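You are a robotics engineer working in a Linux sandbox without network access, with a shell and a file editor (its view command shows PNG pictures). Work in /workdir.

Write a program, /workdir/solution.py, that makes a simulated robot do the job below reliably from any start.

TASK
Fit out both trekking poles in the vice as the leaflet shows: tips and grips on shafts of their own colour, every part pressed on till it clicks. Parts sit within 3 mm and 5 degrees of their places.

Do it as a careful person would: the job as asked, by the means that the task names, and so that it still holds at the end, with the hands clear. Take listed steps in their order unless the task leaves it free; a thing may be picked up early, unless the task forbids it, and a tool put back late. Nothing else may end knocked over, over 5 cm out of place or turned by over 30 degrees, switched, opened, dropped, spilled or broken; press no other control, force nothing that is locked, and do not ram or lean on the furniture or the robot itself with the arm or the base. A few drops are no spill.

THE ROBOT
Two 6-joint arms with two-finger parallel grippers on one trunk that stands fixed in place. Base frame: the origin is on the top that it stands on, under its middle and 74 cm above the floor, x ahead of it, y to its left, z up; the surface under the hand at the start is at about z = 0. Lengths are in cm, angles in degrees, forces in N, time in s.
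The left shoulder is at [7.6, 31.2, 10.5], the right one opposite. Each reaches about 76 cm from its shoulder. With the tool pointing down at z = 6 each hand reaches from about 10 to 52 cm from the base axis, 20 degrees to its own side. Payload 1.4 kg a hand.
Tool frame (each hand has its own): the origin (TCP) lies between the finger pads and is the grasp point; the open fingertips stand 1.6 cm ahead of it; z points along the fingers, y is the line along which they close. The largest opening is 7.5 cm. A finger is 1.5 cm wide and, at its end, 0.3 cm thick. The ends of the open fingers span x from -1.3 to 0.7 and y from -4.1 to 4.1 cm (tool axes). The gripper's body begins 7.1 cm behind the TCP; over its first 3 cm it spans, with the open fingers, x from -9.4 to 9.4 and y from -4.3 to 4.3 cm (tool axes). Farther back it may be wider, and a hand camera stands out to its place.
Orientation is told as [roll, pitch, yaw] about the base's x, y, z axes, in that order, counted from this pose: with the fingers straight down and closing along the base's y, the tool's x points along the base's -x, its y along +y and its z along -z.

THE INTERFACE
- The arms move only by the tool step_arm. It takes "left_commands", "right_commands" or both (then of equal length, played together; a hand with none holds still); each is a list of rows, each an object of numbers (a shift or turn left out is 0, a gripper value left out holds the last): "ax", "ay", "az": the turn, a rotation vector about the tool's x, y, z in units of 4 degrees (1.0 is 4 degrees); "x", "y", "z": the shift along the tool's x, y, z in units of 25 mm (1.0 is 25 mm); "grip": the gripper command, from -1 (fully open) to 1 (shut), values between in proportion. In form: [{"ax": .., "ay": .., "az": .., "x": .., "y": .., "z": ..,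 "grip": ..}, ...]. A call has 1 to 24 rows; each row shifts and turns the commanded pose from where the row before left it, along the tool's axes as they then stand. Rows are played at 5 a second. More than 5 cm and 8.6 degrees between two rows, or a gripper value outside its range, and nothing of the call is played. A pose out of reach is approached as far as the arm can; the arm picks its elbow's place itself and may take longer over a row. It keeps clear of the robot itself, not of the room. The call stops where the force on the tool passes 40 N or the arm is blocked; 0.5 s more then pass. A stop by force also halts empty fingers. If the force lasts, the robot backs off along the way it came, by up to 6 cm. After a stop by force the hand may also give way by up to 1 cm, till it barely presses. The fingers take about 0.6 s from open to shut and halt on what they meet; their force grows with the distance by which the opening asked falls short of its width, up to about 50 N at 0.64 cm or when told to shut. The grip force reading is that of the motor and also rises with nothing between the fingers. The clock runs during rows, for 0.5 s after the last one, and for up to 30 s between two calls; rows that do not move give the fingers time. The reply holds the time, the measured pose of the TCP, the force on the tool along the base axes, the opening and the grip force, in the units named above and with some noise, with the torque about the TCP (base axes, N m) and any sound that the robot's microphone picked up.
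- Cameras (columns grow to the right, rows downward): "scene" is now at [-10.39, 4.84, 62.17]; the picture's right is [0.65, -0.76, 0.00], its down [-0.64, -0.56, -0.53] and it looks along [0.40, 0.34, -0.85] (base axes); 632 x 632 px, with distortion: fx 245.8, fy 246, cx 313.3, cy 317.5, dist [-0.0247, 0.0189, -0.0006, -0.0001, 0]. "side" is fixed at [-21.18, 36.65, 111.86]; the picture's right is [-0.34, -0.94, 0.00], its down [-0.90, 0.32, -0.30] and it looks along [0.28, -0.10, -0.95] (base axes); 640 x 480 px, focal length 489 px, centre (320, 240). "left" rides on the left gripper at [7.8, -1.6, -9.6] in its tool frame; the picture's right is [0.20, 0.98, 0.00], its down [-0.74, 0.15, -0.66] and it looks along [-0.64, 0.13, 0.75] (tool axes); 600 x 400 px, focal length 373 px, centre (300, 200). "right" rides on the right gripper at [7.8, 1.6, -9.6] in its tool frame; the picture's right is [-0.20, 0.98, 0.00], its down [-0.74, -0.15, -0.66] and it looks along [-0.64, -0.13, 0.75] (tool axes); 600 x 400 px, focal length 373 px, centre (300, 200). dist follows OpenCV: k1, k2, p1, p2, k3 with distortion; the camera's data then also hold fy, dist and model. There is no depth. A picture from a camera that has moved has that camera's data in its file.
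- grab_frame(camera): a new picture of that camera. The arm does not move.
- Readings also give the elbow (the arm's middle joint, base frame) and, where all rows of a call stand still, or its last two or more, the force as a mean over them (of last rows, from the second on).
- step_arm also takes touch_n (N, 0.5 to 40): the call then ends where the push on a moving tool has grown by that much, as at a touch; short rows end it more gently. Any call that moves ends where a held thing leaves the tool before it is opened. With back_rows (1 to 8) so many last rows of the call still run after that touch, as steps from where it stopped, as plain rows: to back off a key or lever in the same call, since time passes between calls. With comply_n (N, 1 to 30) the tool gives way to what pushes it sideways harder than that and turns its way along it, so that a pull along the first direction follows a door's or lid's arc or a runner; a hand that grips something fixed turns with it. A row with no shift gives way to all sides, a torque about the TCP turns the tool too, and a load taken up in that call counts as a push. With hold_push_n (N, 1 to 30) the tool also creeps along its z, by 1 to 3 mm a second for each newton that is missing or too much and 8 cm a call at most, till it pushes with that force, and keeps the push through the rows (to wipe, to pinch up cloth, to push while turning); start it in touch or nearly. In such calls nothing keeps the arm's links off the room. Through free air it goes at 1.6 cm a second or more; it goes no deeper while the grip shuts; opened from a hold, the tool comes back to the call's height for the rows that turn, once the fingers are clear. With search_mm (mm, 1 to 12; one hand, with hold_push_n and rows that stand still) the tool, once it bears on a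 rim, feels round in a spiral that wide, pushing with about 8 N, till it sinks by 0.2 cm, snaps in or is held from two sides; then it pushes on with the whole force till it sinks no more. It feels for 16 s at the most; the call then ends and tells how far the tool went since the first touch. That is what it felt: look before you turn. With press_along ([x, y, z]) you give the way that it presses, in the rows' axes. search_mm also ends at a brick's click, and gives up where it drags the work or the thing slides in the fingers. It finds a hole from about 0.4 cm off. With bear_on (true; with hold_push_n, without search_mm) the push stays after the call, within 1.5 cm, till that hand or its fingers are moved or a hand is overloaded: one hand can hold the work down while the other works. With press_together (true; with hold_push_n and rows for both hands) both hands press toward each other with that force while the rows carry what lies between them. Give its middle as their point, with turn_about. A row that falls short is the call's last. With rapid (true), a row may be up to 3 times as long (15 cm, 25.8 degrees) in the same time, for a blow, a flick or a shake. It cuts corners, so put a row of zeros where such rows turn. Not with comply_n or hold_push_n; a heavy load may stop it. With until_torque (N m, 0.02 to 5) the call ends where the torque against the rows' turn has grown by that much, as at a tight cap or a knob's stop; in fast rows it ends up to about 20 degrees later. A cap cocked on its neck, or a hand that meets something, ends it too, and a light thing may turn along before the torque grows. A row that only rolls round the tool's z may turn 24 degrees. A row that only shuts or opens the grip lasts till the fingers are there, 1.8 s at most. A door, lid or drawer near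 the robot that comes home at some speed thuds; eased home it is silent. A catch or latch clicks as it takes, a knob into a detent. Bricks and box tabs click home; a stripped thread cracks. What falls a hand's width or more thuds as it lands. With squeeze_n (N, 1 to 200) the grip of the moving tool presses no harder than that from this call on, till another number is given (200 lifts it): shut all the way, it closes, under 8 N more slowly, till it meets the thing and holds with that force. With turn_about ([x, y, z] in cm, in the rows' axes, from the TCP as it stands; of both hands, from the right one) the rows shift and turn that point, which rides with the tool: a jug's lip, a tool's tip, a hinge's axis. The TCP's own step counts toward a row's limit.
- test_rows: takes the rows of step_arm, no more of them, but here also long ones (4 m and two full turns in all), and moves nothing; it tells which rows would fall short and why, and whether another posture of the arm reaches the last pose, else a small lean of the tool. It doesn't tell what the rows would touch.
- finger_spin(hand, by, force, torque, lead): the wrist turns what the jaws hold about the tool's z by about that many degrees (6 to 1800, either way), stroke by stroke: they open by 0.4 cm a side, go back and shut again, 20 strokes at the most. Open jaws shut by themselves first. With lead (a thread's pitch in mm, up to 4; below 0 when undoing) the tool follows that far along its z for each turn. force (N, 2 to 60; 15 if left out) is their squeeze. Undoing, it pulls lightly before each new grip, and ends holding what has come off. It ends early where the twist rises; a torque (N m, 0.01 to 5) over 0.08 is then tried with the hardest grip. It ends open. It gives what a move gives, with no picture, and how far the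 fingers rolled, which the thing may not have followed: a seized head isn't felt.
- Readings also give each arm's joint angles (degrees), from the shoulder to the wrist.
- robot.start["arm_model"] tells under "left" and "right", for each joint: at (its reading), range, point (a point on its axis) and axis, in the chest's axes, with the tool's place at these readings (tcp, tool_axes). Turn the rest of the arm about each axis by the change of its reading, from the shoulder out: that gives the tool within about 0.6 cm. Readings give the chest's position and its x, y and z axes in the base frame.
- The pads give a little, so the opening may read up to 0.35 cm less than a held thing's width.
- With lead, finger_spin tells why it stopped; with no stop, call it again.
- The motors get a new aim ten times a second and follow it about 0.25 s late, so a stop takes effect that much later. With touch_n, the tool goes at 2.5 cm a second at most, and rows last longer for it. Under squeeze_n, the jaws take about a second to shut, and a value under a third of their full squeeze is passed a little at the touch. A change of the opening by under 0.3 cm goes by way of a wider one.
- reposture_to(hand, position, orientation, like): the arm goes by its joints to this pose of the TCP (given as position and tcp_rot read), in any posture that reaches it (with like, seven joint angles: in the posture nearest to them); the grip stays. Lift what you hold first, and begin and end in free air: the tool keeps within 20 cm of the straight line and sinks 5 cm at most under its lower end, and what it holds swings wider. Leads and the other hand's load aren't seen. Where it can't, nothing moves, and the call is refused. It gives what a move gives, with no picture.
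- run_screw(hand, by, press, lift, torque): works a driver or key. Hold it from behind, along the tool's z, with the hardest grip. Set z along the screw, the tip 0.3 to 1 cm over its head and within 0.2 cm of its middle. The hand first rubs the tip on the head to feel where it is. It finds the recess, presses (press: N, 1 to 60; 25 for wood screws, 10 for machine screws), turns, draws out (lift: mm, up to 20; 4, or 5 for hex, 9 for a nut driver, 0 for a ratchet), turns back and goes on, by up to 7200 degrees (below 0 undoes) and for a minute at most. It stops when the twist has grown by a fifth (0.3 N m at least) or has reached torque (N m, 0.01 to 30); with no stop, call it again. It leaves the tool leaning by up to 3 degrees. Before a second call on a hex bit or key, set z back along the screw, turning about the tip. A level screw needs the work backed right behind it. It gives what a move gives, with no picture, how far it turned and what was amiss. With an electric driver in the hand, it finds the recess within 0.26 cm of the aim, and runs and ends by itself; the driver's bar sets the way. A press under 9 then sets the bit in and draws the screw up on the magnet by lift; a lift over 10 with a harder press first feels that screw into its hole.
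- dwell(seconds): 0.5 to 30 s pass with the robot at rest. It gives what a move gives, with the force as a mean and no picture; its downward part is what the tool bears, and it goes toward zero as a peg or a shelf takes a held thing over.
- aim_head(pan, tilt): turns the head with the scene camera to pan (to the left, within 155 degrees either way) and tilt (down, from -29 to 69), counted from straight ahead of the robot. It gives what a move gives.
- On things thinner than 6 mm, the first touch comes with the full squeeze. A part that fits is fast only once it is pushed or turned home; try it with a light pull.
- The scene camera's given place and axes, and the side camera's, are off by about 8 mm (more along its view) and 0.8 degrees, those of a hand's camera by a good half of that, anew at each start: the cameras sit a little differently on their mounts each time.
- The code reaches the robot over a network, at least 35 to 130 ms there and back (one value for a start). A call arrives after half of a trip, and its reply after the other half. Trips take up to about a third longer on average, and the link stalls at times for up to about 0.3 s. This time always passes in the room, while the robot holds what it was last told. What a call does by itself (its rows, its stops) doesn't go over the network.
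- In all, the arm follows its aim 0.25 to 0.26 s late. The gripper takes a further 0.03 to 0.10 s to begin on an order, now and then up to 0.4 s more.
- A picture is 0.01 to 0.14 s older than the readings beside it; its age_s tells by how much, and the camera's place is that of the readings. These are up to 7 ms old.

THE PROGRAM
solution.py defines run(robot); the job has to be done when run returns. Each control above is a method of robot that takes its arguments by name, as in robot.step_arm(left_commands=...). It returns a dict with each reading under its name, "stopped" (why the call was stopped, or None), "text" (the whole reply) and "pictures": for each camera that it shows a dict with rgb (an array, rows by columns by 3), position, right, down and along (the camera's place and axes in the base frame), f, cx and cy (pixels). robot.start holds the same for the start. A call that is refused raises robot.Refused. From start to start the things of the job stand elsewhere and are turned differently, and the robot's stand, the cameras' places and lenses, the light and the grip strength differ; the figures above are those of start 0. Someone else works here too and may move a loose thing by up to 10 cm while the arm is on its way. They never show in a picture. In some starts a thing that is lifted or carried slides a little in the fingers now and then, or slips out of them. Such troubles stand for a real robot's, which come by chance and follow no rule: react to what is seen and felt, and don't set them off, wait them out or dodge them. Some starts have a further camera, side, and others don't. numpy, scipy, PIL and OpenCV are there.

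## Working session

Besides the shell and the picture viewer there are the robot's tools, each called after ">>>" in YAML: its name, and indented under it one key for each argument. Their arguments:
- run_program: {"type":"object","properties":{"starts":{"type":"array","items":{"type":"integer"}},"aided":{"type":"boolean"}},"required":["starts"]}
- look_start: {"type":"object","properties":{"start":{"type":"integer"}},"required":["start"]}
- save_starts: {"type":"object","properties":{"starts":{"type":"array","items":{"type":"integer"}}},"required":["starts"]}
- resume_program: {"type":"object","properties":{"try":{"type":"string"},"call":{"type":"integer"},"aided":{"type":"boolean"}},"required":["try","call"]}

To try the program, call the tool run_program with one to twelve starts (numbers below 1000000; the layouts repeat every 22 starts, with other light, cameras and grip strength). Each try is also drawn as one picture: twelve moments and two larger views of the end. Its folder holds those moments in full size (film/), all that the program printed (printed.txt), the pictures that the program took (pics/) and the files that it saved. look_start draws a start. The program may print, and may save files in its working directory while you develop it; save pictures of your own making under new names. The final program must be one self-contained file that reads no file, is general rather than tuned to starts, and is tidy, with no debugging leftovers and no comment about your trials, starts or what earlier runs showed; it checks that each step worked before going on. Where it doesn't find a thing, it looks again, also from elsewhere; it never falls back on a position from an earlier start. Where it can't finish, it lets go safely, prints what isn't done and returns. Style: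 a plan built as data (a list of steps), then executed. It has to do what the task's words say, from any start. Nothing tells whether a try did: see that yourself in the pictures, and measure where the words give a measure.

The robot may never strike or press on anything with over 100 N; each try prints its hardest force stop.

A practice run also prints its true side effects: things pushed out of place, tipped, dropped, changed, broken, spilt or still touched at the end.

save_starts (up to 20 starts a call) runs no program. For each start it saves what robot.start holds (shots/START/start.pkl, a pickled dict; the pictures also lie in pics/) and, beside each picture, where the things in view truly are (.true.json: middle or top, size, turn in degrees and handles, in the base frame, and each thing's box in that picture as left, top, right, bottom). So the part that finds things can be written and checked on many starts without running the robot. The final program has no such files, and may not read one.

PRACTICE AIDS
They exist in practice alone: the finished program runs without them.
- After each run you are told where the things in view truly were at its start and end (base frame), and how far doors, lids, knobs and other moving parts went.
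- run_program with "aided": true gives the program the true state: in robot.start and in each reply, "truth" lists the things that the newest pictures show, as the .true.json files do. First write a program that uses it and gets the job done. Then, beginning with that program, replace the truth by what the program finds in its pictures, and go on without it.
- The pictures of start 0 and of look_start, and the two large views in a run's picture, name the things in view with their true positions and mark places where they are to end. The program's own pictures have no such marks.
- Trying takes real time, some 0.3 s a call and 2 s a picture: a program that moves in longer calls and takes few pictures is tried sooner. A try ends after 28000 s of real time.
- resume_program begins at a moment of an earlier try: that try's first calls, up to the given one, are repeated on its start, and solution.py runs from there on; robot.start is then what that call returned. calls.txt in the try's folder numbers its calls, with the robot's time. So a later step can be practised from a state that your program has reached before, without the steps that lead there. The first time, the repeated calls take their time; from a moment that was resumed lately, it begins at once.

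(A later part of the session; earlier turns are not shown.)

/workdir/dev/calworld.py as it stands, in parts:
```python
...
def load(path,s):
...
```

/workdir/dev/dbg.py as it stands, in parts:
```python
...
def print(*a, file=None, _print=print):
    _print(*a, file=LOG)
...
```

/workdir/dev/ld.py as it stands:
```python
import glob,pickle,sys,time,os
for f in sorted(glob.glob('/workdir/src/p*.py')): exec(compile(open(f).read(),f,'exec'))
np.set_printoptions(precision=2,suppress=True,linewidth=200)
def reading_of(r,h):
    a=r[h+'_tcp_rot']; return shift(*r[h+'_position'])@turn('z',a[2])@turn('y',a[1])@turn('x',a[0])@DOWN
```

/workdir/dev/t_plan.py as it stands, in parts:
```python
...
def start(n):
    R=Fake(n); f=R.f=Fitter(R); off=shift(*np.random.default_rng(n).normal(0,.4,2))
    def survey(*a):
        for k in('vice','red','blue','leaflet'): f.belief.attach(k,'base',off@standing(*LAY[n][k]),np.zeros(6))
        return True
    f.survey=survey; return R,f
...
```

View /workdir/dev/m0.png

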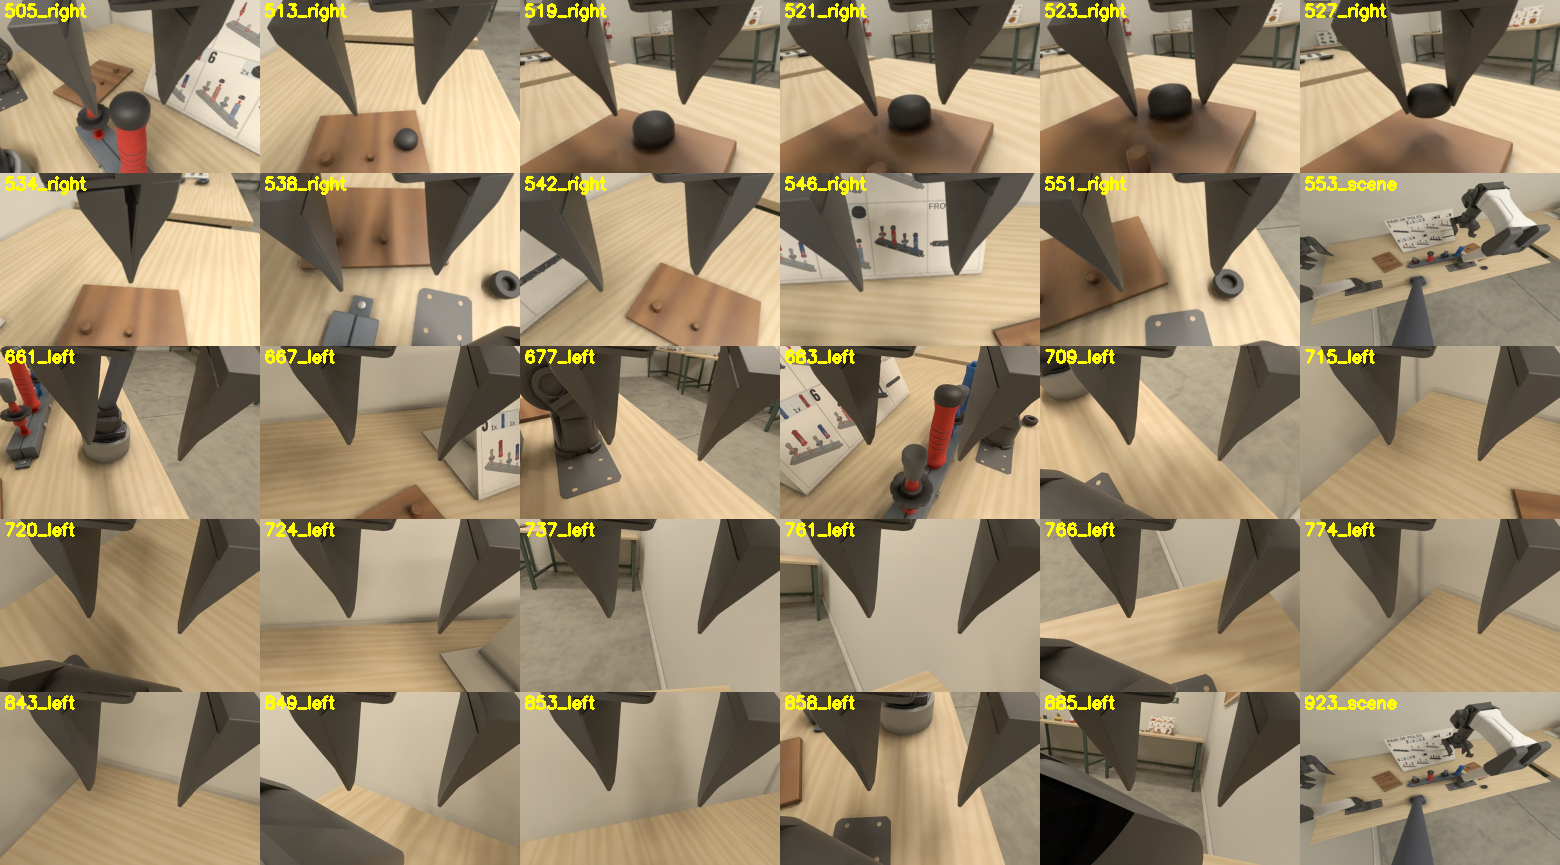

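```bash
cd /workdir && python3 - <<'E'
import json,glob,numpy as np
for f in sorted(glob.glob('runs/035_start226/pics/*.json'),key=lambda f:int(f.split('/')[-1].split('_')[0])):
    n=int(f.split('/')[-1].split('_')[0])
    if 510<n<1260:
        d=json.load(open(f)); 
        if 'position' in d:
            p=np.array(d['position']);a=np.array(d['along'])
            print(f.split('/')[-1][:-5],p.round(0),(p-a*p[2]/a[2]).round(0)[:2],end=' | ')
E
grep -v -E "step_arm|grab_frame|test_rows" runs/035_start226/calls.txt | head
```

```text
513_right [  8. -34.  25.] [ 16. -68.] | 519_right [ 17. -40.  10.] [ -2. -66.] | 521_right [ 17. -40.   9.] [  1. -62.] | 523_right [ 17. -40.   8.] [  3. -59.] | 527_right [ 17. -40.  11.] [ -2. -66.] | 534_right [ 10. -35.  25.] [ 23. -67.] | 538_right [ 13. -35.  20.] [ 14. -44.] | 542_right [ 14. -35.  27.] [ 31. -53.] | 546_right [ 16. -26.  27.] [ 40. -25.] | 551_right [  7. -36.  20.] [  4. -50.] | 553_scene [-10.  -2.  61.] [ 19. -12.] | 575_right [ 15. -30.  29.] [ 56. -44.] | 580_right [  3. -25.  20.] [  5. -11.] | 586_right [ 16. -47.  27.] [ 24. -72.] | 591_right [ 15. -28.  21.] [ 18. -30.] | 616_right [  3. -42.  16.] [-34. -15.] | 620_right [  1. -42.  27.] [-17. -62.] | 624_right [ 24. -37.  25.] [ 53. -55.] | 629_right [ 10. -57.  25.] [  9. -91.] | 633_right [ 27. -50.  25.] [ 46. -78.] | 639_right [ 13. -13.  27.] [36. 15.] | 645_right [  1. -27.  25.] [-13.   6.] | 653_right [ 34. -61.  22.] [  77. -127.] | 661_left [ 5. 26. 25.] [-4. -1.] | 667_left [24. 21. 25.] [50. 12.] | 677_left [ 9. -6. 16.] [ -6. -27.] | 683_left [13.  7. 26.] [ 25. -19.] | 690_right [ 35. -49.  24.] [ 70. -82.] | 697_right [12. -2. 25.] [28. 29.] | 709_left [ 2. 30. 20.] [-5. 21.] | 715_left [13. 30. 25.] [39. 41.] | 720_left [11. 31. 20.] [19.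 38.] | 724_left [31. 19. 23.] [67. 10.] | 737_left [ 7. 35. 23.] [-33.  42.] | 746_right [ 30. -34.  30.] [ 87. -55.] | 761_left [11. 32. 21.] [-37.  66.] | 766_left [ 7. 34. 20.] [-5. 37.] | 774_left [28. 36. 26.] [53. 48.] | 780_right [  3. -45.  27.] [ -9. -69.] | 784_right [  3. -57.  26.] [ -6. -91.] | 790_right [ 23. -33.  23.] [ 67. -50.] | 795_right [  6. -26.  28.] [42. 17.] | 799_right [  2. -27.  25.] [-0.  8.] | 806_right [ 31. -37.  28.] [ 80. -61.] | 813_right [ 8.  3. 16.] [17. 34.] | 835_right [ 8.  3. 16.] [17. 34.] | 843_left [31. 32. 25.] [57. 40.] | 849_left [11. 29. 17.] [-1. 56.] | 853_left [ 7. 28. 23.] [22. 63.] | 858_left [ 2. 28. 21.] [ 2. 15.] | 885_left [ 9. 33. 15.] [-32.  29.] | 899_right [  7. -31.  24.] [ 26. -74.] | 903_right [ 12. -33.  22.] [ 15. -48.] | 907_right [ 18. -35.  27.] [ 27. -58.] | 911_right [ 17. -25.  27.] [ 40. -36.] | 920_right [ -1. -31.  20.] [-11. -42.] | 923_scene [-10.  -2.  61.] [ 19. -12.] | 927_right [ 16. -30.  21.] [ 17. -33.] | 934_right [ -0. -28.  20.] [ -8. -17.] | 941_right [ 12. -53.  25.] [ 15. -88.] | 947_right [ 14. -17.  27.] [ 38. -11.] | 951_right [ 21. -39.  25.] [ 46. -61.] | 973_right [ 21. -39.  25.] [ 46. -61.] | 978_right [ 31. -39.  26.] [107. -83.] | 983_left [ 9.  8. 26.] [ 17. -33.] | 989_right [ 26. -59.  24.] [  46. -104.] | 996_right [  6. -14.  27.] [18. 22.] | 1001_right [  7. -46.  25.] [-16. -73.] | 1008_right [ 13. -24.  19.] [ 30. -29.] | 1014_left [ 6. 29. 23.] [-11.  -5.] | 1018_left [21. 21. 25.] [47. 11.] | 1025_right [  1. -26.  25.] [-5.  9.] | 1032_right [11. -4. 25.] [26. 28.] | 1040_right [ -0. -57.  24.] [ -20. -103.] | 1042_right [ -0. -57.  24.] [ -20. -103.] | 1048_right [ 16. -36.  21.] [ 13. -39.] | 1060_left [ 1. 30. 20.] [-6. 20.] | 1068_right [ 34. -47.  22.] [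 91. -98.] | 1074_left [31. 20. 23.] [66. 12.] | 1078_left [10. 29. 25.] [36. 40.] | 1083_right [ 24. -36.  24.] [ 66. -57.] | 1102_left [ 7. 34. 15.] [-20.  37.] | 1110_left [11. 30. 17.] [-4. 54.] | 1115_left [13. 31. 22.] [18. 35.] | 1120_left [24. 35. 26.] [47. 48.] | 1122_left [24. 35. 26.] [47. 48.] | 1135_left [ 7. 34. 19.] [-8. 36.] | 1143_right [ 30. -34.  30.] [ 88. -53.] | 1145_right [ 30. -34.  31.] [ 88. -53.] | 1151_left [32. 37. 23.] [64. 54.] | 1156_left [ 6. 24. 24.] [  3. -15.] | 1178_left [ 6. 24. 24.] [  3. -15.] | 1183_left [ 9. 26. 21.] [19. 20.] | 1189_right [ 32. -61.  22.] [  73. -125.] | 1195_right [  5. -27.  26.] [39. 12.] | 1219_left [11. 31. 17.] [-10.  52.] | 1228_right [ 18. -57.  25.] [ 27. -91.] | 1237_left [ 2. 28. 20.] [ 2. 16.] | 1244_right [  9. -35.  25.] [ 23. -66.] | 1248_right [ 12. -36.  20.] [ 19. -48.] | 1252_right [  4. -38.  21.] [ -3. -45.] | 1255_right [  1. -36.  21.] [ -2. -46.] | 
```

```bash
cd /workdir && cat src/p5b_stray.py; ls dev; cat dev/build.sh
```

```text
# ---------------------------------------------------------------- finding a part that is not in its place

class Evidence:
    """What a picture tells of a missing part, on a grid just above the table.

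    The map is 1 where the part's paint shows and nothing known explains that, -1 where the part cannot be, else 0.
    """

    STEP, LEVEL = 0.25, 1.0
    GRID = plane(np.arange(*TABLE[:2], STEP), np.arange(*TABLE[2:], STEP), LEVEL)
    # What may look like a paint, in shade, in gloss or in print.
    MIMICS = {'red': ('paper', 'robot'), 'blue': ('paper', 'robot'),
              'black': ('paper', 'robot', 'black', 'grey', 'steel'),
              'grey': ('paper', 'robot', 'black', 'grey', 'steel', 'vice')}

    def __init__(self, belief, picture, shape):
        camera = belief.pose(picture.camera) if picture.camera in belief.rests else picture.given
        self.shape, self.eye, self.solids = shape, camera[:3, 3], list(belief.scenery().values())
        self.floors, self.cells = belief.floors(), moved(belief.pose('vice'), self.GRID)
        self.rays, uv = unit(self.cells - self.eye), picture.project(camera, self.cells)
        seen = picture.shows(uv) & (self.rays[..., 2] < -0.4)
        paints, heights = np.full(seen.shape, -1), np.full(seen.shape, np.inf)
        depth, _, paints[seen], _ = cast(self.solids, self.eye, self.rays[seen])
        heights[seen] = self.eye[2] + depth * self.rays[seen][:, 2]
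        # The flanks of the vice lie in shade, as dark as the robot.
        paints[(paints == PAINT['vice']) & (heights < VICE_TOP - 0.05)] = PAINT['robot']
        self.flat, self.map = heights < VICE_TOP + 0.1, np.zeros(seen.shape, np.float32)
        if (paints == PAINT['table']).sum() < 400:
            return
        tones = sample(picture.tones, uv.clip(-9, 999))
        tones -= np.percentile(tones[paints == PAINT['table']], 50, 0) - tone(RGB[PAINT['table']])
        blur = np.ones((2 * round(0.022 * np.median(depth) / self.STEP) + 1,) * 2, np.uint8)
        near = {paint: cv2.dilate(np.uint8(paints == paint), blur) > 0 for paint in np.unique(paints[seen])}
        known = np.min([np.where(near[paint], self.unlike(tones, paint), 99) for paint in near], 0)
        own = self.unlike(tones, PAINT[shape.coat])
        shows = seen & (own < 3) & (own < known - 1)
        for paint in self.MIMICS[shape.coat]:
            shows &= ~near.get(PAINT[paint], np.zeros_like(seen)) | self.flat & (shape.coat in COLOURS)
        self.map[self.flat & (own > known + 1)], self.map[shows] = -1, 1

    @staticmethod
    def unlike(tones, paint):
        """How far tones are from a paint in any light and shade, in standard deviations."""
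        wants = tone(np.outer((0.3, 0.42, 0.6, 0.8, 1.1), RGB[paint]))
        slack = 0.06 + 0.1 * np.linalg.norm(wants[-1, 1:])
        deviations = np.float32([0.15, slack, slack])
        return np.sqrt(np.min([(((tones - want) / deviations) ** 2).sum(-1) for want in wants], 0))

    def patches(self):
        """Where the paint shows, the largest patch first: its cell, and the spot on which the part would rest there."""
        mask = cv2.morphologyEx(np.uint8(self.map > 0), cv2.MORPH_OPEN, np.ones((2, 2), np.uint8))
        mask = cv2.morphologyEx(mask, cv2.MORPH_CLOSE, np.ones((5, 5), np.uint8))
        _, _, stats, middles = cv2.connectedComponentsWithStats(mask)
        areas, found = stats[1:, cv2.CC_STAT_AREA] * self.STEP ** 2, []
        for index in np.argsort(-areas)[:(areas > 2).sum()][:6]:
            cell = tuple(np.rint(middles[index + 1, ::-1]).astype(int))
            ray = self.rays[cell]
            height = self.eye[2] + cast(self.floors, self.eye, ray[None])[0][0] * ray[2]
            found.append((cell, self.eye + ray * (height + 1 - self.eye[2]) / ray[2] - UP))
        return found

    def poses(self, cell, spot, tilts):
        """The poses near a patch whose silhouettes cover it best, two for each tilt."""
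        def window(array, r):
            return array[np.ix_(*(np.arange(c - r, c + r + 1).clip(0, n - 1) for c, n in zip(cell, array.shape)))]

        half, play = round(1.5 * self.shape.bound / self.STEP) + 6, round((self.shape.bound / 2 + 1) / self.STEP)
        rays, around, found = window(self.rays, half).reshape(-1, 3), window(self.map, half + play), []
        along = np.array([self.cells[1, 0] - self.cells[0, 0], self.cells[0, 1] - self.cells[0, 0]])
        for tilt in tilts:
            scored = []
            for yaw in range(0, 360, 10 if tilt % 180 else 360):
                pose = self.shape.resting(spot, yaw, tilt)
                middle = moved(pose, self.shape.middle)
                pose = shift(*self.rays[cell] * (middle[2] - spot[2] - 1) / self.rays[cell][2] * (1, 1, 0)) @ pose
                outline = np.float32(cast([(self.shape, pose)], self.eye, rays)[1] >= 0).reshape(2 * half + 1, -1)
                _, score, _, best = cv2.minMaxLoc(cv2.matchTemplate(around, outline, cv2.TM_CCORR))
                step = (np.array(best[::-1]) - play) @ along * (self.eye[2] - middle[2]) / (self.eye[2] - self.LEVEL)
                scored.append((score, yaw, shift(*step) @ pose))
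            first = max(scored, key=lambda item: item[0])
            others = [item for item in scored if abs(wrapped(item[1] - first[1])) > 90]
            found += [first, *sorted(others, key=lambda item: -item[0])[:1]]
        top = max(item[0] for item in found)
        return [pose for score, _, pose in sorted(found, key=lambda item: -item[0]) if score > 0.6 * top]


class Search:
    """Where to look for a lost part: at patches of its paint, or else where most is unseen near its last place."""

    def __init__(self, belief, last):
        self.last, self.hints, self.visits, self.views = last, [], [], 0
        self.cells = moved(belief.pose('vice'), Evidence.GRID * (1, 1, 0))
        solids = [*belief.solids().values(), *((arm.body.socket, shift()) for arm in belief.arms.values())]
        points = np.concatenate([moved(T, shape.cloud) for shape, T in solids])
        self.unseen = cKDTree(points[np.abs(points[:, 2] - 5) < 3, :2]).query(self.cells[..., :2])[0] > 1.2
        self.unseen &= (np.abs(moved(inverse(belief.pose('leaflet')), self.cells) - (10, 0, 0)) > (20, 22, 1)).any(-1)

    def note(self, evidence, close):
        """Take the hints from a picture; only a close one rules out what it shows."""
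        self.hints += [spot for _, spot in evidence.patches()[:3]]
        self.unseen &= ~(evidence.flat & close & (np.linalg.norm(self.cells - evidence.eye, axis=-1) < 42))

    def next_spot(self):
        """The spot to look at next (None at the end) and how often a hint has led there. Far hints have to wait."""
        self.views += 1
        if self.views == 1:
            return self.last, 0
        for hint in sorted(self.hints, key=lambda hint: np.linalg.norm(hint - self.last)):
            if count_near(hint, self.visits) < 2 and np.linalg.norm(hint - self.last) < 6 + 5 * self.views:
                self.visits.append(hint)
                return hint, count_near(hint, self.visits)
        room = cv2.erode(np.float32(self.unseen), np.ones((5, 5), np.uint8))
        chance = room / (((self.cells - self.last) ** 2).sum(-1) + 25) ** 1.5
        chance = cv2.GaussianBlur(chance, (0, 0), 4 / Evidence.STEP) * room
        spot = self.cells[np.unravel_index(chance.argmax(), chance.shape)]
        self.unseen &= np.linalg.norm(self.cells - spot, axis=-1) > 3
        return spot if chance.any() else None, 0


def count_near(spot, others):
    return sum(np.linalg.norm((spot - other)[:2]) < 3 for other in others)
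a.png
b.png
base.py
build.sh
bundle.py
c.png
calfinger.py
calworld.py
coarse.py
crop.py
dbg.py
ed.py
errfit.py
errs.py
fake.py
final_v10.py
final_v11.py
finger.pkl
kin_check.py
layouts.pkl
ld.py
lint.py
look0.py
m0.png
m1.png
ov.py
ov2.py
pv.py
refit.py
rp.py
shapes0.py
sheet.py
shots.py
show.py
src_v1
src_v10
src_v2
src_v3
src_v4
src_v5
src_v6
src_v7
src_v8
src_v9
sum.sh
t_b.py
t_base.py
t_belief.py
t_body.py
t_coarse.py
t_crop.py
t_e.py
t_e2.py
t_ev.py
t_f.py
t_final.py
t_find.py
t_hook.py
t_leaf.py
t_lf2.py
t_lf3.py
t_lf4.py
t_lf5.py
t_lf6.py
t_lf7.py
t_look.py
t_match.py
t_near.py
t_o.py
t_pl.py
t_plan.py
t_post.py
t_prof.py
t_r.py
t_re.py
t_rt.py
t_s.py
t_self.py
t_self2.py
t_shade.py
t_share.py
t_stray.py
t_tab.py
t_tight.py
t_tight2.py
t_tilt.py
t_tones.py
t_top.py
t_v.py
t_view.py
t_w.py
t_wr.py
t_x.py
tab.py
tones.py
tr.sh
tri.py
vis.py
x1.py
x2.py
x3.py
x4.py
xlib.py
y1.py
y2.py
#!/bin/bash
# dev build: $1 = python dict of drop chances by kind, $2 = salt
cd /workdir; { cat src/p*.py; echo; echo "CHANCE = ${1:-dict()}; SALT = ${2:-0}"; cat dev/dbg.py; } > solution.py; python3 -c "import ast;ast.parse(open('/workdir/solution.py').read())"
```

```bash
cd /workdir && python3 - <<'E'
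import glob
pics=sorted({int(f.split('/')[-1].split('_')[0]) for f in glob.glob('runs/035_start226/pics/*.png')})[1:]
L=[l.split() for l in open('runs/035_start226/calls.txt')]
g=[l for l in L if l[3]=='grab_frame']
print(len(pics),len(g))
for p,l in zip(pics,g):
    if p in (534,538,551,553,858,885,899,903,1252,1255): print(p,l)
i=[int(l[0]) for p,l in zip(pics,g) if p==885][0]
for l in L[i-30:i+16]: print(' '.join(l),end=' | ')
E
```

```text
263 263
534 ['488', '649.2', 's', 'grab_frame']
538 ['492', '653.8', 's', 'grab_frame']
551 ['504', '671.3', 's', 'grab_frame']
553 ['506', '676.2', 's', 'grab_frame']
858 ['802', '1130.2', 's', 'grab_frame']
885 ['828', '1155.4', 's', 'grab_frame']
899 ['842', '1195.6', 's', 'grab_frame']
903 ['846', '1199.8', 's', 'grab_frame']
1252 ['1188', '1723.3', 's', 'grab_frame']
1255 ['1191', '1727.2', 's', 'grab_frame']
799 1120.6 s test_rows | 800 1125.6 s step_arm | 801 1130.0 s step_arm | 802 1130.2 s grab_frame | 803 1131.6 s step_arm | 804 1132.0 s test_rows | 805 1132.1 s test_rows | 806 1132.3 s test_rows | 807 1132.4 s test_rows | 808 1132.5 s test_rows | 809 1132.7 s test_rows | 810 1132.8 s test_rows | 811 1133.0 s test_rows | 812 1133.1 s test_rows | 813 1133.2 s test_rows | 814 1133.4 s test_rows | 815 1133.5 s test_rows | 816 1133.7 s test_rows | 817 1133.8 s test_rows | 818 1133.9 s test_rows | 819 1134.1 s test_rows | 820 1134.2 s test_rows | 821 1134.4 s test_rows | 822 1134.5 s test_rows | 823 1137.9 s step_arm | 824 1143.0 s step_arm | 825 1148.1 s step_arm | 826 1153.2 s step_arm | 827 1155.3 s step_arm | 828 1155.4 s grab_frame | 829 1158.6 s step_arm | 830 1160.8 s step_arm | 831 1163.1 s step_arm | 832 1164.9 s step_arm | 833 1167.4 s step_arm | 834 1172.7 s step_arm | 835 1177.5 s step_arm | 836 1182.4 s step_arm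 | 837 1184.6 s step_arm | 838 1188.1 s step_arm | 839 1191.5 s step_arm | 840 1191.8 s test_rows | 841 1195.5 s step_arm | 842 1195.6 s grab_frame | 843 1196.9 s step_arm | 844 1197.1 s test_rows | 
```

```bash
cd /workdir && cat dev/dbg.py; cat dev/rp.py; cat dev/t_ev.py; cat dev/ed.py
```

```text
# ================= dev harness
import pickle, time, traceback
np.set_printoptions(precision=2, suppress=True, linewidth=200)
LOG = open('log.txt', 'w'); SHOTS = []; TRUTH = {}; SEEN = {}
def log(*a):
    print(*a, file=LOG); LOG.flush()
def watch(truth, n):
    TRUTH['all'] = truth
    for t in truth:
        if 'board' in t['name'] or 'leaflet' in t['name']:
            old = SEEN.get(t['name']); new = np.r_[t['centre'][:2], t['yaw']]
            if old is not None and np.abs((new - old) * [1, 1, .2]).max() > 0.35: log('MOVED', t['name'], old, new, 'call', n)
            if old is None or np.abs((new - old) * [1, 1, .2]).max() > 0.35: SEEN[t['name']] = new
class Spy:
    def __init__(s, robot):
        s._r = robot; s.start = robot.start; s.Refused = robot.Refused; s.n = 0
        if s.start.get('truth'): watch(s.start['truth'], 0)
    def __getattr__(s, name):
        def call(**kw):
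            injected = False
            if name == 'step_arm' and DROP.get('now'):
                DROP['now'] = False; key = [k for k in kw if 'commands' in k][0]; rows = [dict(r) for r in kw[key]]
                k = int(RNG.integers(0, max(1, len(rows) - 2))); rows = rows[:k + 2]; rows[k]['grip'] = float(np.clip(1 - (DROP['width'] + 1.5) / 3.75, -1, 1))
                kw = {key: rows + [{}]}; log('INJECTED DROP at row', k); injected = True
            r = getattr(s._r, name)(**kw); s.n += 1
            if injected: r['stopped'] = 'the held thing left the tool (injected)'
            if r.get('truth'): watch(r['truth'], s.n)
            if name == 'step_arm':
                h = 'left' if 'left_commands' in kw else 'right'; rows = kw[h + '_commands']
                opt = {k: v for k, v in kw.items() if 'commands' not in k}
                extra = {k: v for k, v in r.items() if not k.startswith(('left_', 'right_', 'chest', 'head', 'left j', 'right j')) and k not in ('text', 'truth', 'pictures', 'clock') and v}
                log(f"  #{s.n} t={r['clock']:.0f} {h[0].upper()} {len(rows)} rows", opt or '', 'grip %.2f' % rows[0]['grip'] if 'grip' in rows[0] else '', np.array(r[h + '_position']), 'F', np.array(r[h + '_force']), 'w', r[h + '_gripper_width'], r[h + '_finger_force'], extra or '')
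            elif name == 'test_rows':
                if 'short' in r['text']: log('  refused:', r['text'][-110:])
            elif name != 'grab_frame': log(f'  #{s.n}', name, kw, r.get('stopped'), r.get('heard'))
            return r
        return call
def wrap_method(cls, name, after=None):
    old = getattr(cls, name)
    def new(self, *a, **k):
        if after is None: log(name, *[x for x in a if isinstance(x, (str, int, float))])
        try: out = old(self, *a, **k)
        except Trouble as t:
            log('TROUBLE in', name, t); raise
        if after: after(self, out, *a, **k)
        return out
    setattr(cls, name, new)
def frames_of(B): return {n: B.pose(n) for n in (*SIDES, *B.rests)}
def snapshot(B):
    return dict(x=B.x.copy(), P=B.P.astype(np.float32), rests=dict(B.rests), things={n: (t.frame, t.at) for n, t in B.things.items()},
                arms={s: (a.q.copy(), a.opening) for s, a in B.arms.items()})
_fit = Belief.fit
def fit(self, picture, frame, *a, **k):
    if not SHOTS or SHOTS[-1]['id'] is not picture.given:
        SHOTS.append(dict(id=picture.given, jpg=picture.jpg, shot=picture.meta, camera=picture.camera, marks=[], truth=TRUTH.get('all'), before=snapshot(self)))
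    f0 = frames_of(self); m = _fit(self, picture, frame, *a, **k); f1 = frames_of(self); side = picture.camera.split()[0]
    if frame in SIDES: d = self.x[self.SLOTS[picture.camera]]
    elif frame == 'part' and self.rests['part'][0] in SIDES: d = between(inverse(f0[side]) @ f0['part'], inverse(f1[side]) @ f1['part'])
    elif side in SIDES: d = between(f0[side], f0[frame] @ inverse(f1[frame]) @ f1[side])
    else: d = between(f0[frame], f1[frame])
    e = self.edges(picture, frame)
    good = np.zeros(0, bool)
    if len(e['uv']):
        off, q = picture.locate(e, 2); good = (q > .3) & (abs(off) < 1.8)
    SHOTS[-1]['marks'].append((frame, e['uv'], good)); SHOTS[-1]['frames'] = f1
    log(f'    pic{len(SHOTS) - 1} {frame:5s}', np.r_[d[:3], np.degrees(d[3:])], f"{'ok' if m else 'FAILED'} {good.mean() if len(good) else 0:.2f} n={len(good)}", {str(k): round(float(v), 1) for k, v in (m or {}).items() if v < .45} or '')
    return m
Belief.fit = fit
_pinit = Picture.__init__
def pinit(self, reply, name):
    _pinit(self, reply, name); shot = reply['pictures'][name]
    self.jpg = cv2.imencode('.png', shot['rgb'])[1]; self.meta = {k: v for k, v in shot.items() if k != 'rgb'}
Picture.__init__ = pinit
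def true_near(name, p):
    c = [t for t in TRUTH.get('all') or () if name in t['name']]
    return min(c, key=lambda t: np.linalg.norm(np.array(t['centre']) - p)) if c else None
_shading = Picture.shading
def shading(self, *a):
    v = _shading(self, *a); SHOTS[-1].setdefault('shading', []).append(v); log(f'    pic{len(SHOTS) - 1} shading {v:.2f}'); return v
Picture.shading = shading
def report(f, part):
    T = f.belief.pose(part); p = moved(T, f.belief.things[part].shape.middle); kind = part.split()[1]
    t = true_near({'grip': 'pole grip'}.get(kind, kind), p)
    log('    BELIEF', part, p, 'foot %.2f' % T[2, 3], 'tilt %.1f' % math.degrees(math.acos(min(1, T[2, 2]))), 'TRUE', t and (t['centre'], t['tilt'], t['foot_top_z']))
def dump():
    pickle.dump(SHOTS, open('shots.pkl', 'wb'))
wrap_method(Fitter, 'choose', lambda s, out, part, *a: out and log('choose', part, out[0].side, 'lean %.0f hold %.1f' % (-tilt_of(out[1] @ DOWN, 0), out[1][2, 3]), 'twist %.0f roll %.0f' % (wrapped(out[2][0] - out[0].facing(s.belief.pose(part)[:3, 3])), out[2][1])))
for n in ('take', 'mount', 'press', 'set_down', 'seek', 'confirm', 'lose', 'recover', 'holds_fast', 'shove', 'overview', 'measure'): wrap_method(Fitter, n)
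for n in ('take', 'let_go'): wrap_method(Fitter, n, lambda s, out, part: report(s, part))
for n in ('confirm', 'seek_on_stub'): wrap_method(Fitter, n, lambda s, out, part, *a: out and report(s, part))
wrap_method(Fitter, 'fit_out', lambda s, out, part: log('HOME', part))
DROP = {}; RNG = np.random.default_rng(0)
_choose = Fitter.choose; SHOVED = set()
def choose(self, part):
    if self.belief.things[part].frame == 'part' and not self.on_stub(part) and part not in SHOVED and self.belief.things[part].shape.top < (7 if self.belief.pose(part)[2, 2] > .9 else 99):
        SHOVED.add(part)
        if RNG.random() < CHANCE.get('shove', 0): log('INJECTED no hand'); return None
    return _choose(self, part)
Fitter.choose = choose
_locate = Fitter.locate
def locate(self, part):
    _locate(self, part); frame = self.belief.things[part].frame
    if frame in COLOURS and part not in SHOVED and RNG.random() < CHANCE.get('board', 0):
        SHOVED.add(part); a = RNG.uniform(0, 7); d = RNG.uniform(3, 10); T = shift(d * math.cos(a), d * math.sin(a)) @ self.belief.rests[frame][1] @ turn('z', RNG.uniform(-20, 20))
        pts = moved(inverse(self.belief.pose('vice')) @ T, self.belief.things[f'{frame} board'].shape.cloud)
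        if np.abs(pts[:, 1]).min() > 20: log('INJECTED board shift', frame, T[:2, 3] - self.belief.rests[frame][1][:2, 3]); self.belief.rests[frame] = 'base', T
Fitter.locate = locate
_play = Arm.play
def play(self, rows, **options):
    part = next((p for p in PARTS if self.belief.things[p].frame == 'part'), None)
    if self.load and part in DROP and 'grip' not in rows[0] and (options.get('touch_n') == 15 or not CHANCE.get('steer')):
        DROP[part] -= 1
        if DROP[part] < 0: del DROP[part]; DROP.update(now=True, width=self.opening)
    return _play(self, rows, **options)
Arm.play = play
wrap_method(Fitter, 'spot', lambda s, out, frame, *a: log('spot', frame, out, s.belief.pose(frame)[:2, 3]))
wrap_method(Evidence, 'patches', lambda s, out: log('patches', [spot for _, spot in out]))
wrap_method(Search, 'next_spot', lambda s, out: log('next', *out))
wrap_method(Arm, 'route', lambda s, out, *a: log('route', np.array([s.linkage.links(q)[-1][2, 3] for q in out or ()])))
_evidence = Evidence.__init__
def evidence(self, belief, picture, shape):
    SHOTS.append(dict(id=picture.given, jpg=picture.jpg, shot=picture.meta, camera=picture.camera, marks=[], truth=TRUTH.get('all'), before=snapshot(belief),
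                      lost=[n for n, t in belief.things.items() if t.shape is shape][0]))
    log(f'    pic{len(SHOTS) - 1} evidence'); _evidence(self, belief, picture, shape)
Evidence.__init__ = evidence
def print(*a, file=None, _print=print):
    _print(*a, file=LOG)
_run = run
def run(robot):
    t0 = time.time(); global RNG
    RNG = np.random.default_rng(int(robot.start['pictures']['scene']['rgb'].astype(int).sum()) + SALT)
    for p in PARTS:
        if RNG.random() < CHANCE.get(p.split()[1], 0): DROP[p] = int(RNG.choice(CHANCE.get('when', [0, 1, 1, 2, 2, 2, 3, 3, 4])))
    log('DROPS', DROP)
    try: _run(Spy(robot))
    except Exception: log(traceback.format_exc()); __import__('sys').stdout.write('CRASH\n')
    finally: log('real time', time.time() - t0); dump()
wrap_method(Fitter, 'straighten')
_back = Arm.back_out
def back_out(self):
    n = len(self.trail); _back(self)
    if n != len(self.trail): log('BACKED OUT', n - len(self.trail), 'of', n)
Arm.back_out = back_out
# offline replay of logged snapshots
exec(open('/workdir/dev/ld.py').read())
@functools.cache
def shots(run): return pickle.load(open(glob.glob(f'/workdir/runs/{run}')[0]+'/shots.pkl','rb'))
def restore(snap):
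    B=Belief(); B.x=snap['x'].copy(); B.P=snap['P'].astype(float); B.rests=dict(snap['rests'])
    for n,(f,at) in snap['things'].items():
        if n in B.things: B.things[n].frame,B.things[n].at=f,at
    for s,(q,o) in snap['arms'].items():
        a=Arm.__new__(Arm); a.side,a.belief,a.linkage=s,B,Linkage(s); a.body=Body(a.linkage.sign); a.q,a.opening,a.resting=q.copy(),o,q.copy()
        a.mount=B.rests[f'{s} camera'][1]; a.load=None; B.arms[s]=a
    return B
def picture_of(s):
    name=s['camera'].split()[0]
    return Picture({'pictures':{name:dict(s['shot'],rgb=cv2.imdecode(s['jpg'],1))}},name)
def load(run,i):
    s=shots(run)[i]; return restore(s['before']),picture_of(s),s
def canvas(s,k=2):
    im=cv2.resize(cv2.imdecode(s['jpg'],1),None,fx=k,fy=k,interpolation=cv2.INTER_CUBIC); return np.uint8(255*(im/255.)**.75)
def dots(im,uv,c,k=2,r=1.3):
    for u,v in uv:
        if abs(u)<2000 and abs(v)<2000: cv2.circle(im,(int(u*16*k-8),int(v*16*k-8)),int(r*16),c,-1,cv2.LINE_AA,4)
def sheet(ims,cols,path='/workdir/dev/m0.png'):
    ims=list(ims)
    while len(ims)%cols: ims.append(ims[0]*0)
    cv2.imwrite(path,np.vstack([np.hstack(ims[i:i+cols]) for i in range(0,len(ims),cols)])[...,::-1])
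def true_of(s,name,near=None):
    kind=name.split()[1]; c=[t for t in s['truth'] or () if {'grip':'pole grip'}.get(kind,kind) in t['name']]
    return min(c,key=lambda t:np.linalg.norm(np.array(t['centre'])-near)) if c else None
def crop(im,c,r,k):
    c=(np.array(c)*k).astype(int); R=r*k; im=cv2.copyMakeBorder(im,4*R,4*R,4*R,4*R,0); c=c.clip(-3*R,np.array(im.shape[1::-1])-5*R)+4*R
    return np.ascontiguousarray(im[c[1]-R:c[1]+R,c[0]-R:c[0]+R][::-1,::-1])
def loose_shots(runs,kinds):
    """pictures in which a loose part was fitted from the base frame: (run, i, name, fitted pose)"""
    for run in runs:
        S=shots(run)
        for i,s in enumerate(S[:-1]):
            b=S[i+1]['before']; name=[n for n,(f,_) in b['things'].items() if f=='part']
            if name and name[0].split()[1] in kinds and b['rests']['part'][0]=='base' and any(m[0]=='part' for m in s['marks']):
                yield run,i,name[0],s['frames']['part']
exec(open('/workdir/dev/rp.py').read())
import collections
tot=collections.Counter()
for run in sys.argv[1:]:
    S=shots(run); n=0
    for i,s in enumerate(S):
        if 'lost' not in s: continue
        n+=1
        if n>45: break
        B,pic,s=load(run,i); part=s['lost']; E=Evidence(B,pic,B.things[part].shape); P=[p for _,p in E.patches()]
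        if P: print(run,i,part,pic.camera[:5],[p.round(1).tolist() for p in P])
def sub(p,a,b):
    p='/workdir/'+p if '/' in p else __import__('glob').glob(f'/workdir/src/{p}_*.py')[0]
    s=open(p).read(); assert s.count(a)==1,(p,s.count(a),a); open(p,'w').write(s.replace(a,b))
```

```bash
cd /workdir && cat src/p2_solids.py | sed -n 1,400p | grep -n -A75 "^class Body"; grep -n -A62 "^class Linkage" src/p*.py | cut -d- -f3- | head -90; grep -n "TABLE\b\|WALLS" src/p*.py
```

```text
src/p1_geometry.py:131:class Linkage:
    """The nominal kinematics of one arm."""

    LIMITS = np.array([[-148, 173], [-88, 118], [18, 175], [-88, 88], [2, 178], [-118, 118]], float)
    HOME = np.array([0, 25, 72.5, 82.5, 90, 0], float)
    SHOULDER, UPPER, FORE, DROP, HAND = (2.0, 0, 10.5), 26.4, (24.5, 0, 6.0), 7.4, (4.4, 0, 16.63)

    def __init__(self, side):
        self.sign = 1 if side == 'left' else -1
        self.base = np.array([6.0, 30.0 * self.sign, 0.0])

    def links(self, q):
        """The frames of the column, the upper arm, the forearm, the wrist and the tool."""
        column = shift(*self.base) @ turn('z', -self.sign * q[0])
        upper = column @ shift(*self.SHOULDER) @ turn('y', q[1])
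        fore = upper @ shift(z=self.UPPER) @ turn('y', q[2] - 90)
        wrist = fore @ shift(*self.FORE) @ turn('y', q[3] - 90)
        hand = wrist @ shift(z=-self.DROP) @ turn('x', self.sign * (q[4] - 90)) @ turn('z', self.sign * q[5])
        return [column, upper, fore, wrist, hand @ DOWN @ shift(*self.HAND)]

    def joints(self, T):
        """The joint angles for a tool pose; where the arm is too short, the elbow is past its end."""
        wrist = moved(T, np.negative(self.HAND)) - self.base
        swing = bearing(wrist)
        M = turn('z', -swing) @ T @ DOWN
        pitch = math.atan2(M[0, 2], M[2, 2])
        out = math.hypot(wrist[0], wrist[1]) - self.SHOULDER[0] + self.DROP * math.sin(pitch)
        high = wrist[2] - self.SHOULDER[2] + self.DROP * math.cos(pitch)
        span = math.hypot(out, high)
        cos = (self.UPPER ** 2 + span ** 2 - np.dot(self.FORE, self.FORE)) / (2 * self.UPPER * span)
        upper = math.atan2(out, high) - math.acos(np.clip(cos, -1, 1))
        fore = math.atan2(out - self.UPPER * math.sin(upper), high - self.UPPER * math.cos(upper))
        fore += math.atan2(self.FORE[2], self.FORE[0])
        wag = math.asin(np.clip(-M[1, 2], -1, 1))
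        return np.degrees([-self.sign * math.radians(swing), upper, fore - upper, pitch + math.pi - fore,
                           math.pi / 2 + self.sign * wag, self.sign * math.atan2(M[1, 0], M[1, 1])])

    def leeway(self, q):
        """How far the joints are from their ends."""
        return -99 if q is None else min((q - self.LIMITS[:, 0]).min(), (self.LIMITS[:, 1] - q).min())

    def play(self, q, errors):
        """How far the real joints are from their readings: errors[:6] are offsets, errors[6:9] tell the sag."""
        upper, fore, wrist = np.radians(np.cumsum(q[1:4] - (0, 90, 90)))
        moments = [0.3 * self.UPPER * math.sin(upper),
                   0.2 * (self.FORE[0] * math.cos(fore) + self.FORE[2] * math.sin(fore)),
                   -1.67 * math.sin(wrist)]
        return errors[:6] + np.array([0, *errors[6:9] * np.cumsum(moments[::-1])[::-1], 0, 0])

    def stand(self, errors):
        """How the readings as a whole are askew: errors[9:11] tilt them, errors[11:] shift them."""
        return shift(*self.base + errors[11:]) @ turn('x', errors[9]) @ turn('y', errors[10]) @ shift(*-self.base)

    def bent(self, q, errors):
        """The real pose of the tool."""
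        return self.stand(errors) @ self.links(q + self.play(q, errors))[-1]
src/p3_bench.py:15:TABLE = (-24, 42, -66, 66)
src/p3_bench.py:16:WALLS = np.r_[grid((43,), np.arange(-69, 70, 4), np.arange(4, 42, 4)),
src/p5b_stray.py:12:    GRID = plane(np.arange(*TABLE[:2], STEP), np.arange(*TABLE[2:], STEP), LEVEL)
src/p6_arm.py:113:        walls = moved(belief.pose('vice'), WALLS)
```

```bash
cd /workdir && cp -r src dev/src_v11 && cat > solution.py <<'E'
def run(robot):
    print(robot.start['text'])
    robot.aim_head(pan=60, tilt=65)
    robot.grab_frame(camera='scene')
    robot.grab_frame(camera='side')
    robot.grab_frame(camera='left')
E
```

```text
(no output)
```

>>> resume_program:
  try: "035_start226"
  call: 830

```text
start 226: the program ran to its end; ended at 1163 s after 4 calls; force stops 1, the hardest at 40 N; side effects: none; picture: runs/036_start226/film.png
truly, at the start (base frame, cm): red pole tip middle [25.8, 11.0, 4.6], turned -72.0 degrees; mud basket middle [29.2, 18.4, 1.8], turned -72.0 degrees; rubber foot middle [23.0, 16.4, 2.8], turned -72.0 degrees; red pole grip middle [32.0, 13.0, 7.0], turned -72.0 degrees; grip cap middle [19.5, 11.6, 2.0], turned -72.0 degrees; blue pole tip middle [15.2, -44.9, 4.6], turned -76.0 degrees; mud basket middle [22.0, -49.3, 1.8], turned -76.0 degrees; rubber foot middle [15.7, -50.9, 2.8], turned -76.0 degrees; blue pole grip middle [21.5, -43.2, 7.0], turned -76.0 degrees; grip cap middle [10.2, -48.7, 2.0], turned -76.0 degrees; right peg board middle [16.9, -47.5, 1.3], turned -76.0 degrees; left peg board middle [25.8, 14.2, 1.3], turned -72.0 degrees
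truly, at the end (base frame, cm): red pole tip middle [16.0, -3.5, 9.4], turned -18.0 degrees; mud basket middle [16.0, -3.5, 7.8], turned 143.0 degrees; rubber foot middle [16.0, -3.5, 12.4], turned -73.0 degrees; red pole grip middle [16.0, -12.5, 10.5], turned -71.0 degrees; grip cap middle [16.0, -12.5, 16.5], turned -77.0 degrees; blue pole tip middle [16.0, -21.5, 9.4], turned 80.0 degrees; mud basket middle [16.0, -21.5, 7.8], turned 9.0 degrees; rubber foot middle [16.0, -21.5, 12.4], turned -38.0 degrees; blue pole grip middle [16.0, -30.5, 10.5], turned -66.0 degrees; grip cap middle [-1.0, -42.2, 1.0], turned -153.0 degrees; leaflet middle [43.3, -18.3, 13.3], turned -85.0 degrees; right peg board middle [16.9, -47.5, 1.3], turned -76.0 degrees; left peg board middle [25.8, 14.2, 1.3], turned -72.0 degrees
clock: 1160.8
left_position: [-2.04, 32.91, 11.45]
left_tcp_rot: [4.7, -31.6, 166.9]
left_force: [0.7, -1.0, -0.8]
left_ft_torque: [-0.03, -0.01, -0.05]
left_gripper_width: 7.48
left_finger_force: 0.0
left_joint angles: [-133.1, -61.6, 0.0, 138.2, 78.9, 111.1, 30.6]
left_elbow: [20.49, 14.43, 23.11]
right_position: [24.88, -29.96, 22.21]
right_tcp_rot: [-0.1, -15.2, 0.0]
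right_force: [-0.7, 0.5, -1.3]
right_ft_torque: [-0.01, 0.0, -0.01]
right_gripper_width: 7.51
right_finger_force: 0.1
right_joint angles: [0.2, -17.5, 0.0, 95.7, 86.5, 90.2, 0.2]
right_elbow: [0.06, -30.1, 35.76]
left joints allow a turn about the tool's z of: [0.0, -10.0]
chest position: [-0.0, 0.0, 10.49]
chest axes: [[1.0, 0.0, 0.0], [0.0, 1.0, 0.0], [0.0, 0.0, 1.0]]
head pan, tilt: [-19.0, 63.9]
stops so far: 1, the hardest at 40 N
stopped in row 5 (left hand): the force on the tool passed its limit at 40 N (the readings are from after the stop); the commanded pose is now the measured one
```

```bash
cd /workdir && cat src/p*.py > solution.py && cmp solution.py dev/final_v11.py && ls runs/036_start226/pics && python3 - <<'E'
import cv2,glob,numpy as np
F=sorted(glob.glob('/workdir/runs/036_start226/pics/*.png'))
ims=[]
for f in F:
    if f.split('/')[-1].startswith('000') and 'side' not in f: continue
    im=cv2.imread(f); im=np.uint8(255*(im/255.)**.7); im=cv2.resize(im,(int(im.shape[1]*560/im.shape[0]),560)); cv2.putText(im,f.split('/')[-1],(4,18),0,.6,(0,255,255),2); ims.append(im)
cv2.imwrite('/workdir/dev/m0.png',np.hstack(ims[-3:]))
E
grep -n -A60 "^class Body" src/p*.py | cut -d- -f3-
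```

```text
890_scene.json
890_scene.png
891_side.json
891_side.png
892_left.json
892_left.png
src/p3_bench.py:72:class Body:
    """The solids of one arm."""

    # sections of a finger: z, front x, back x, inner y, outer y
    FINGER = [(1.58, 0.69, -0.53, 0, 0.28), (-1.03, 0.67, -2.76, 0.065, 0.755), (-4.35, 0.7, -5.84, 0.305, 2.11),
              (-6.2, 0.9, -8.7, 0.4, 2.3)]

    def __init__(self, sign):
        self.fingers = []
        for way in (1, -1):
            rings = [[(x, way * y, s[0]) for x in s[1:3] for y in s[3:]] for s in self.FINGER]
            self.fingers += [(Block('robot', a + b), way) for a, b in zip(rings, rings[1:])]
        self.rail = box('robot', (-9.4, 0.95), (-4.3, 4.3), (-10, -6.2))
        stalk = np.r_[grid((-1.5,), (-0.5, 0.5), (-14, -13)), grid((8,), (-0.5, 0.5), (-11, -10)) - (0, 1.7 * sign, 0)]
        self.hand = [self.rail, box('robot', (-7.4, -1.4), (-3, 3), (-20, -10)), Block('robot', stalk),
                     box('robot', (6.9, 10.1), (-1.4 - 1.75 * sign, 1.4 - 1.75 * sign), (-12.1, -8.9))]
        self.column = Turned('robot', (0, 0), (4.1, 0), (4.1, 14), (0, 14))
        upper = np.r_[grid((-1.2, 1.2), (-3.4, 3.4), (-3, 29.4)), grid((-3, 3), (-3.4, 3.4), (-1.2, 27.6))]
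        self.links = {'upper': Block('robot', upper), 'fore': box('robot', (-3.3, 27.5), (-4, 4), (1.5, 9)),
                      'wrist': box('robot', (3, 9.3), (-3, 3), (-10.4, -4.4))}
        self.plate = box('robot', (2.5, 9.5), np.add((-9.8, 9.8), 30 * sign), (0, 0.6))
        self.socket = box('robot', (3, 9), np.add((-6.7, 6.7), 30 * sign), (0, 6))
        # points on what the hand may meet of its own arm, by link
        self.own = {'base': np.r_[self.socket.cloud, self.plate.cloud], 'column': self.column.cloud,
                    'upper': grid((0.5,), np.linspace(-4, 4, 5), np.arange(0, 25, 1.5))}
        self.corners = np.concatenate([block.corners for block in self.hand])
        self.tips = grid(self.FINGER[0][1:3], (0,), self.FINGER[0][:1])

    def finger_solids(self, tool, opening):
        return [(block, tool @ shift(y=way * opening / 2)) for block, way in self.fingers]

    def solids(self, links, opening):
        """All of the arm, fingers first, as (shape, pose)."""
        parts = {'base': [self.plate, self.socket], 'column': [self.column], 'tool': self.hand,
                 **{name: [block] for name, block in self.links.items()}}
        rigid = [(shape, links[name]) for name in parts for shape in parts[name]]
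        return self.finger_solids(links['tool'], opening) + rigid
```

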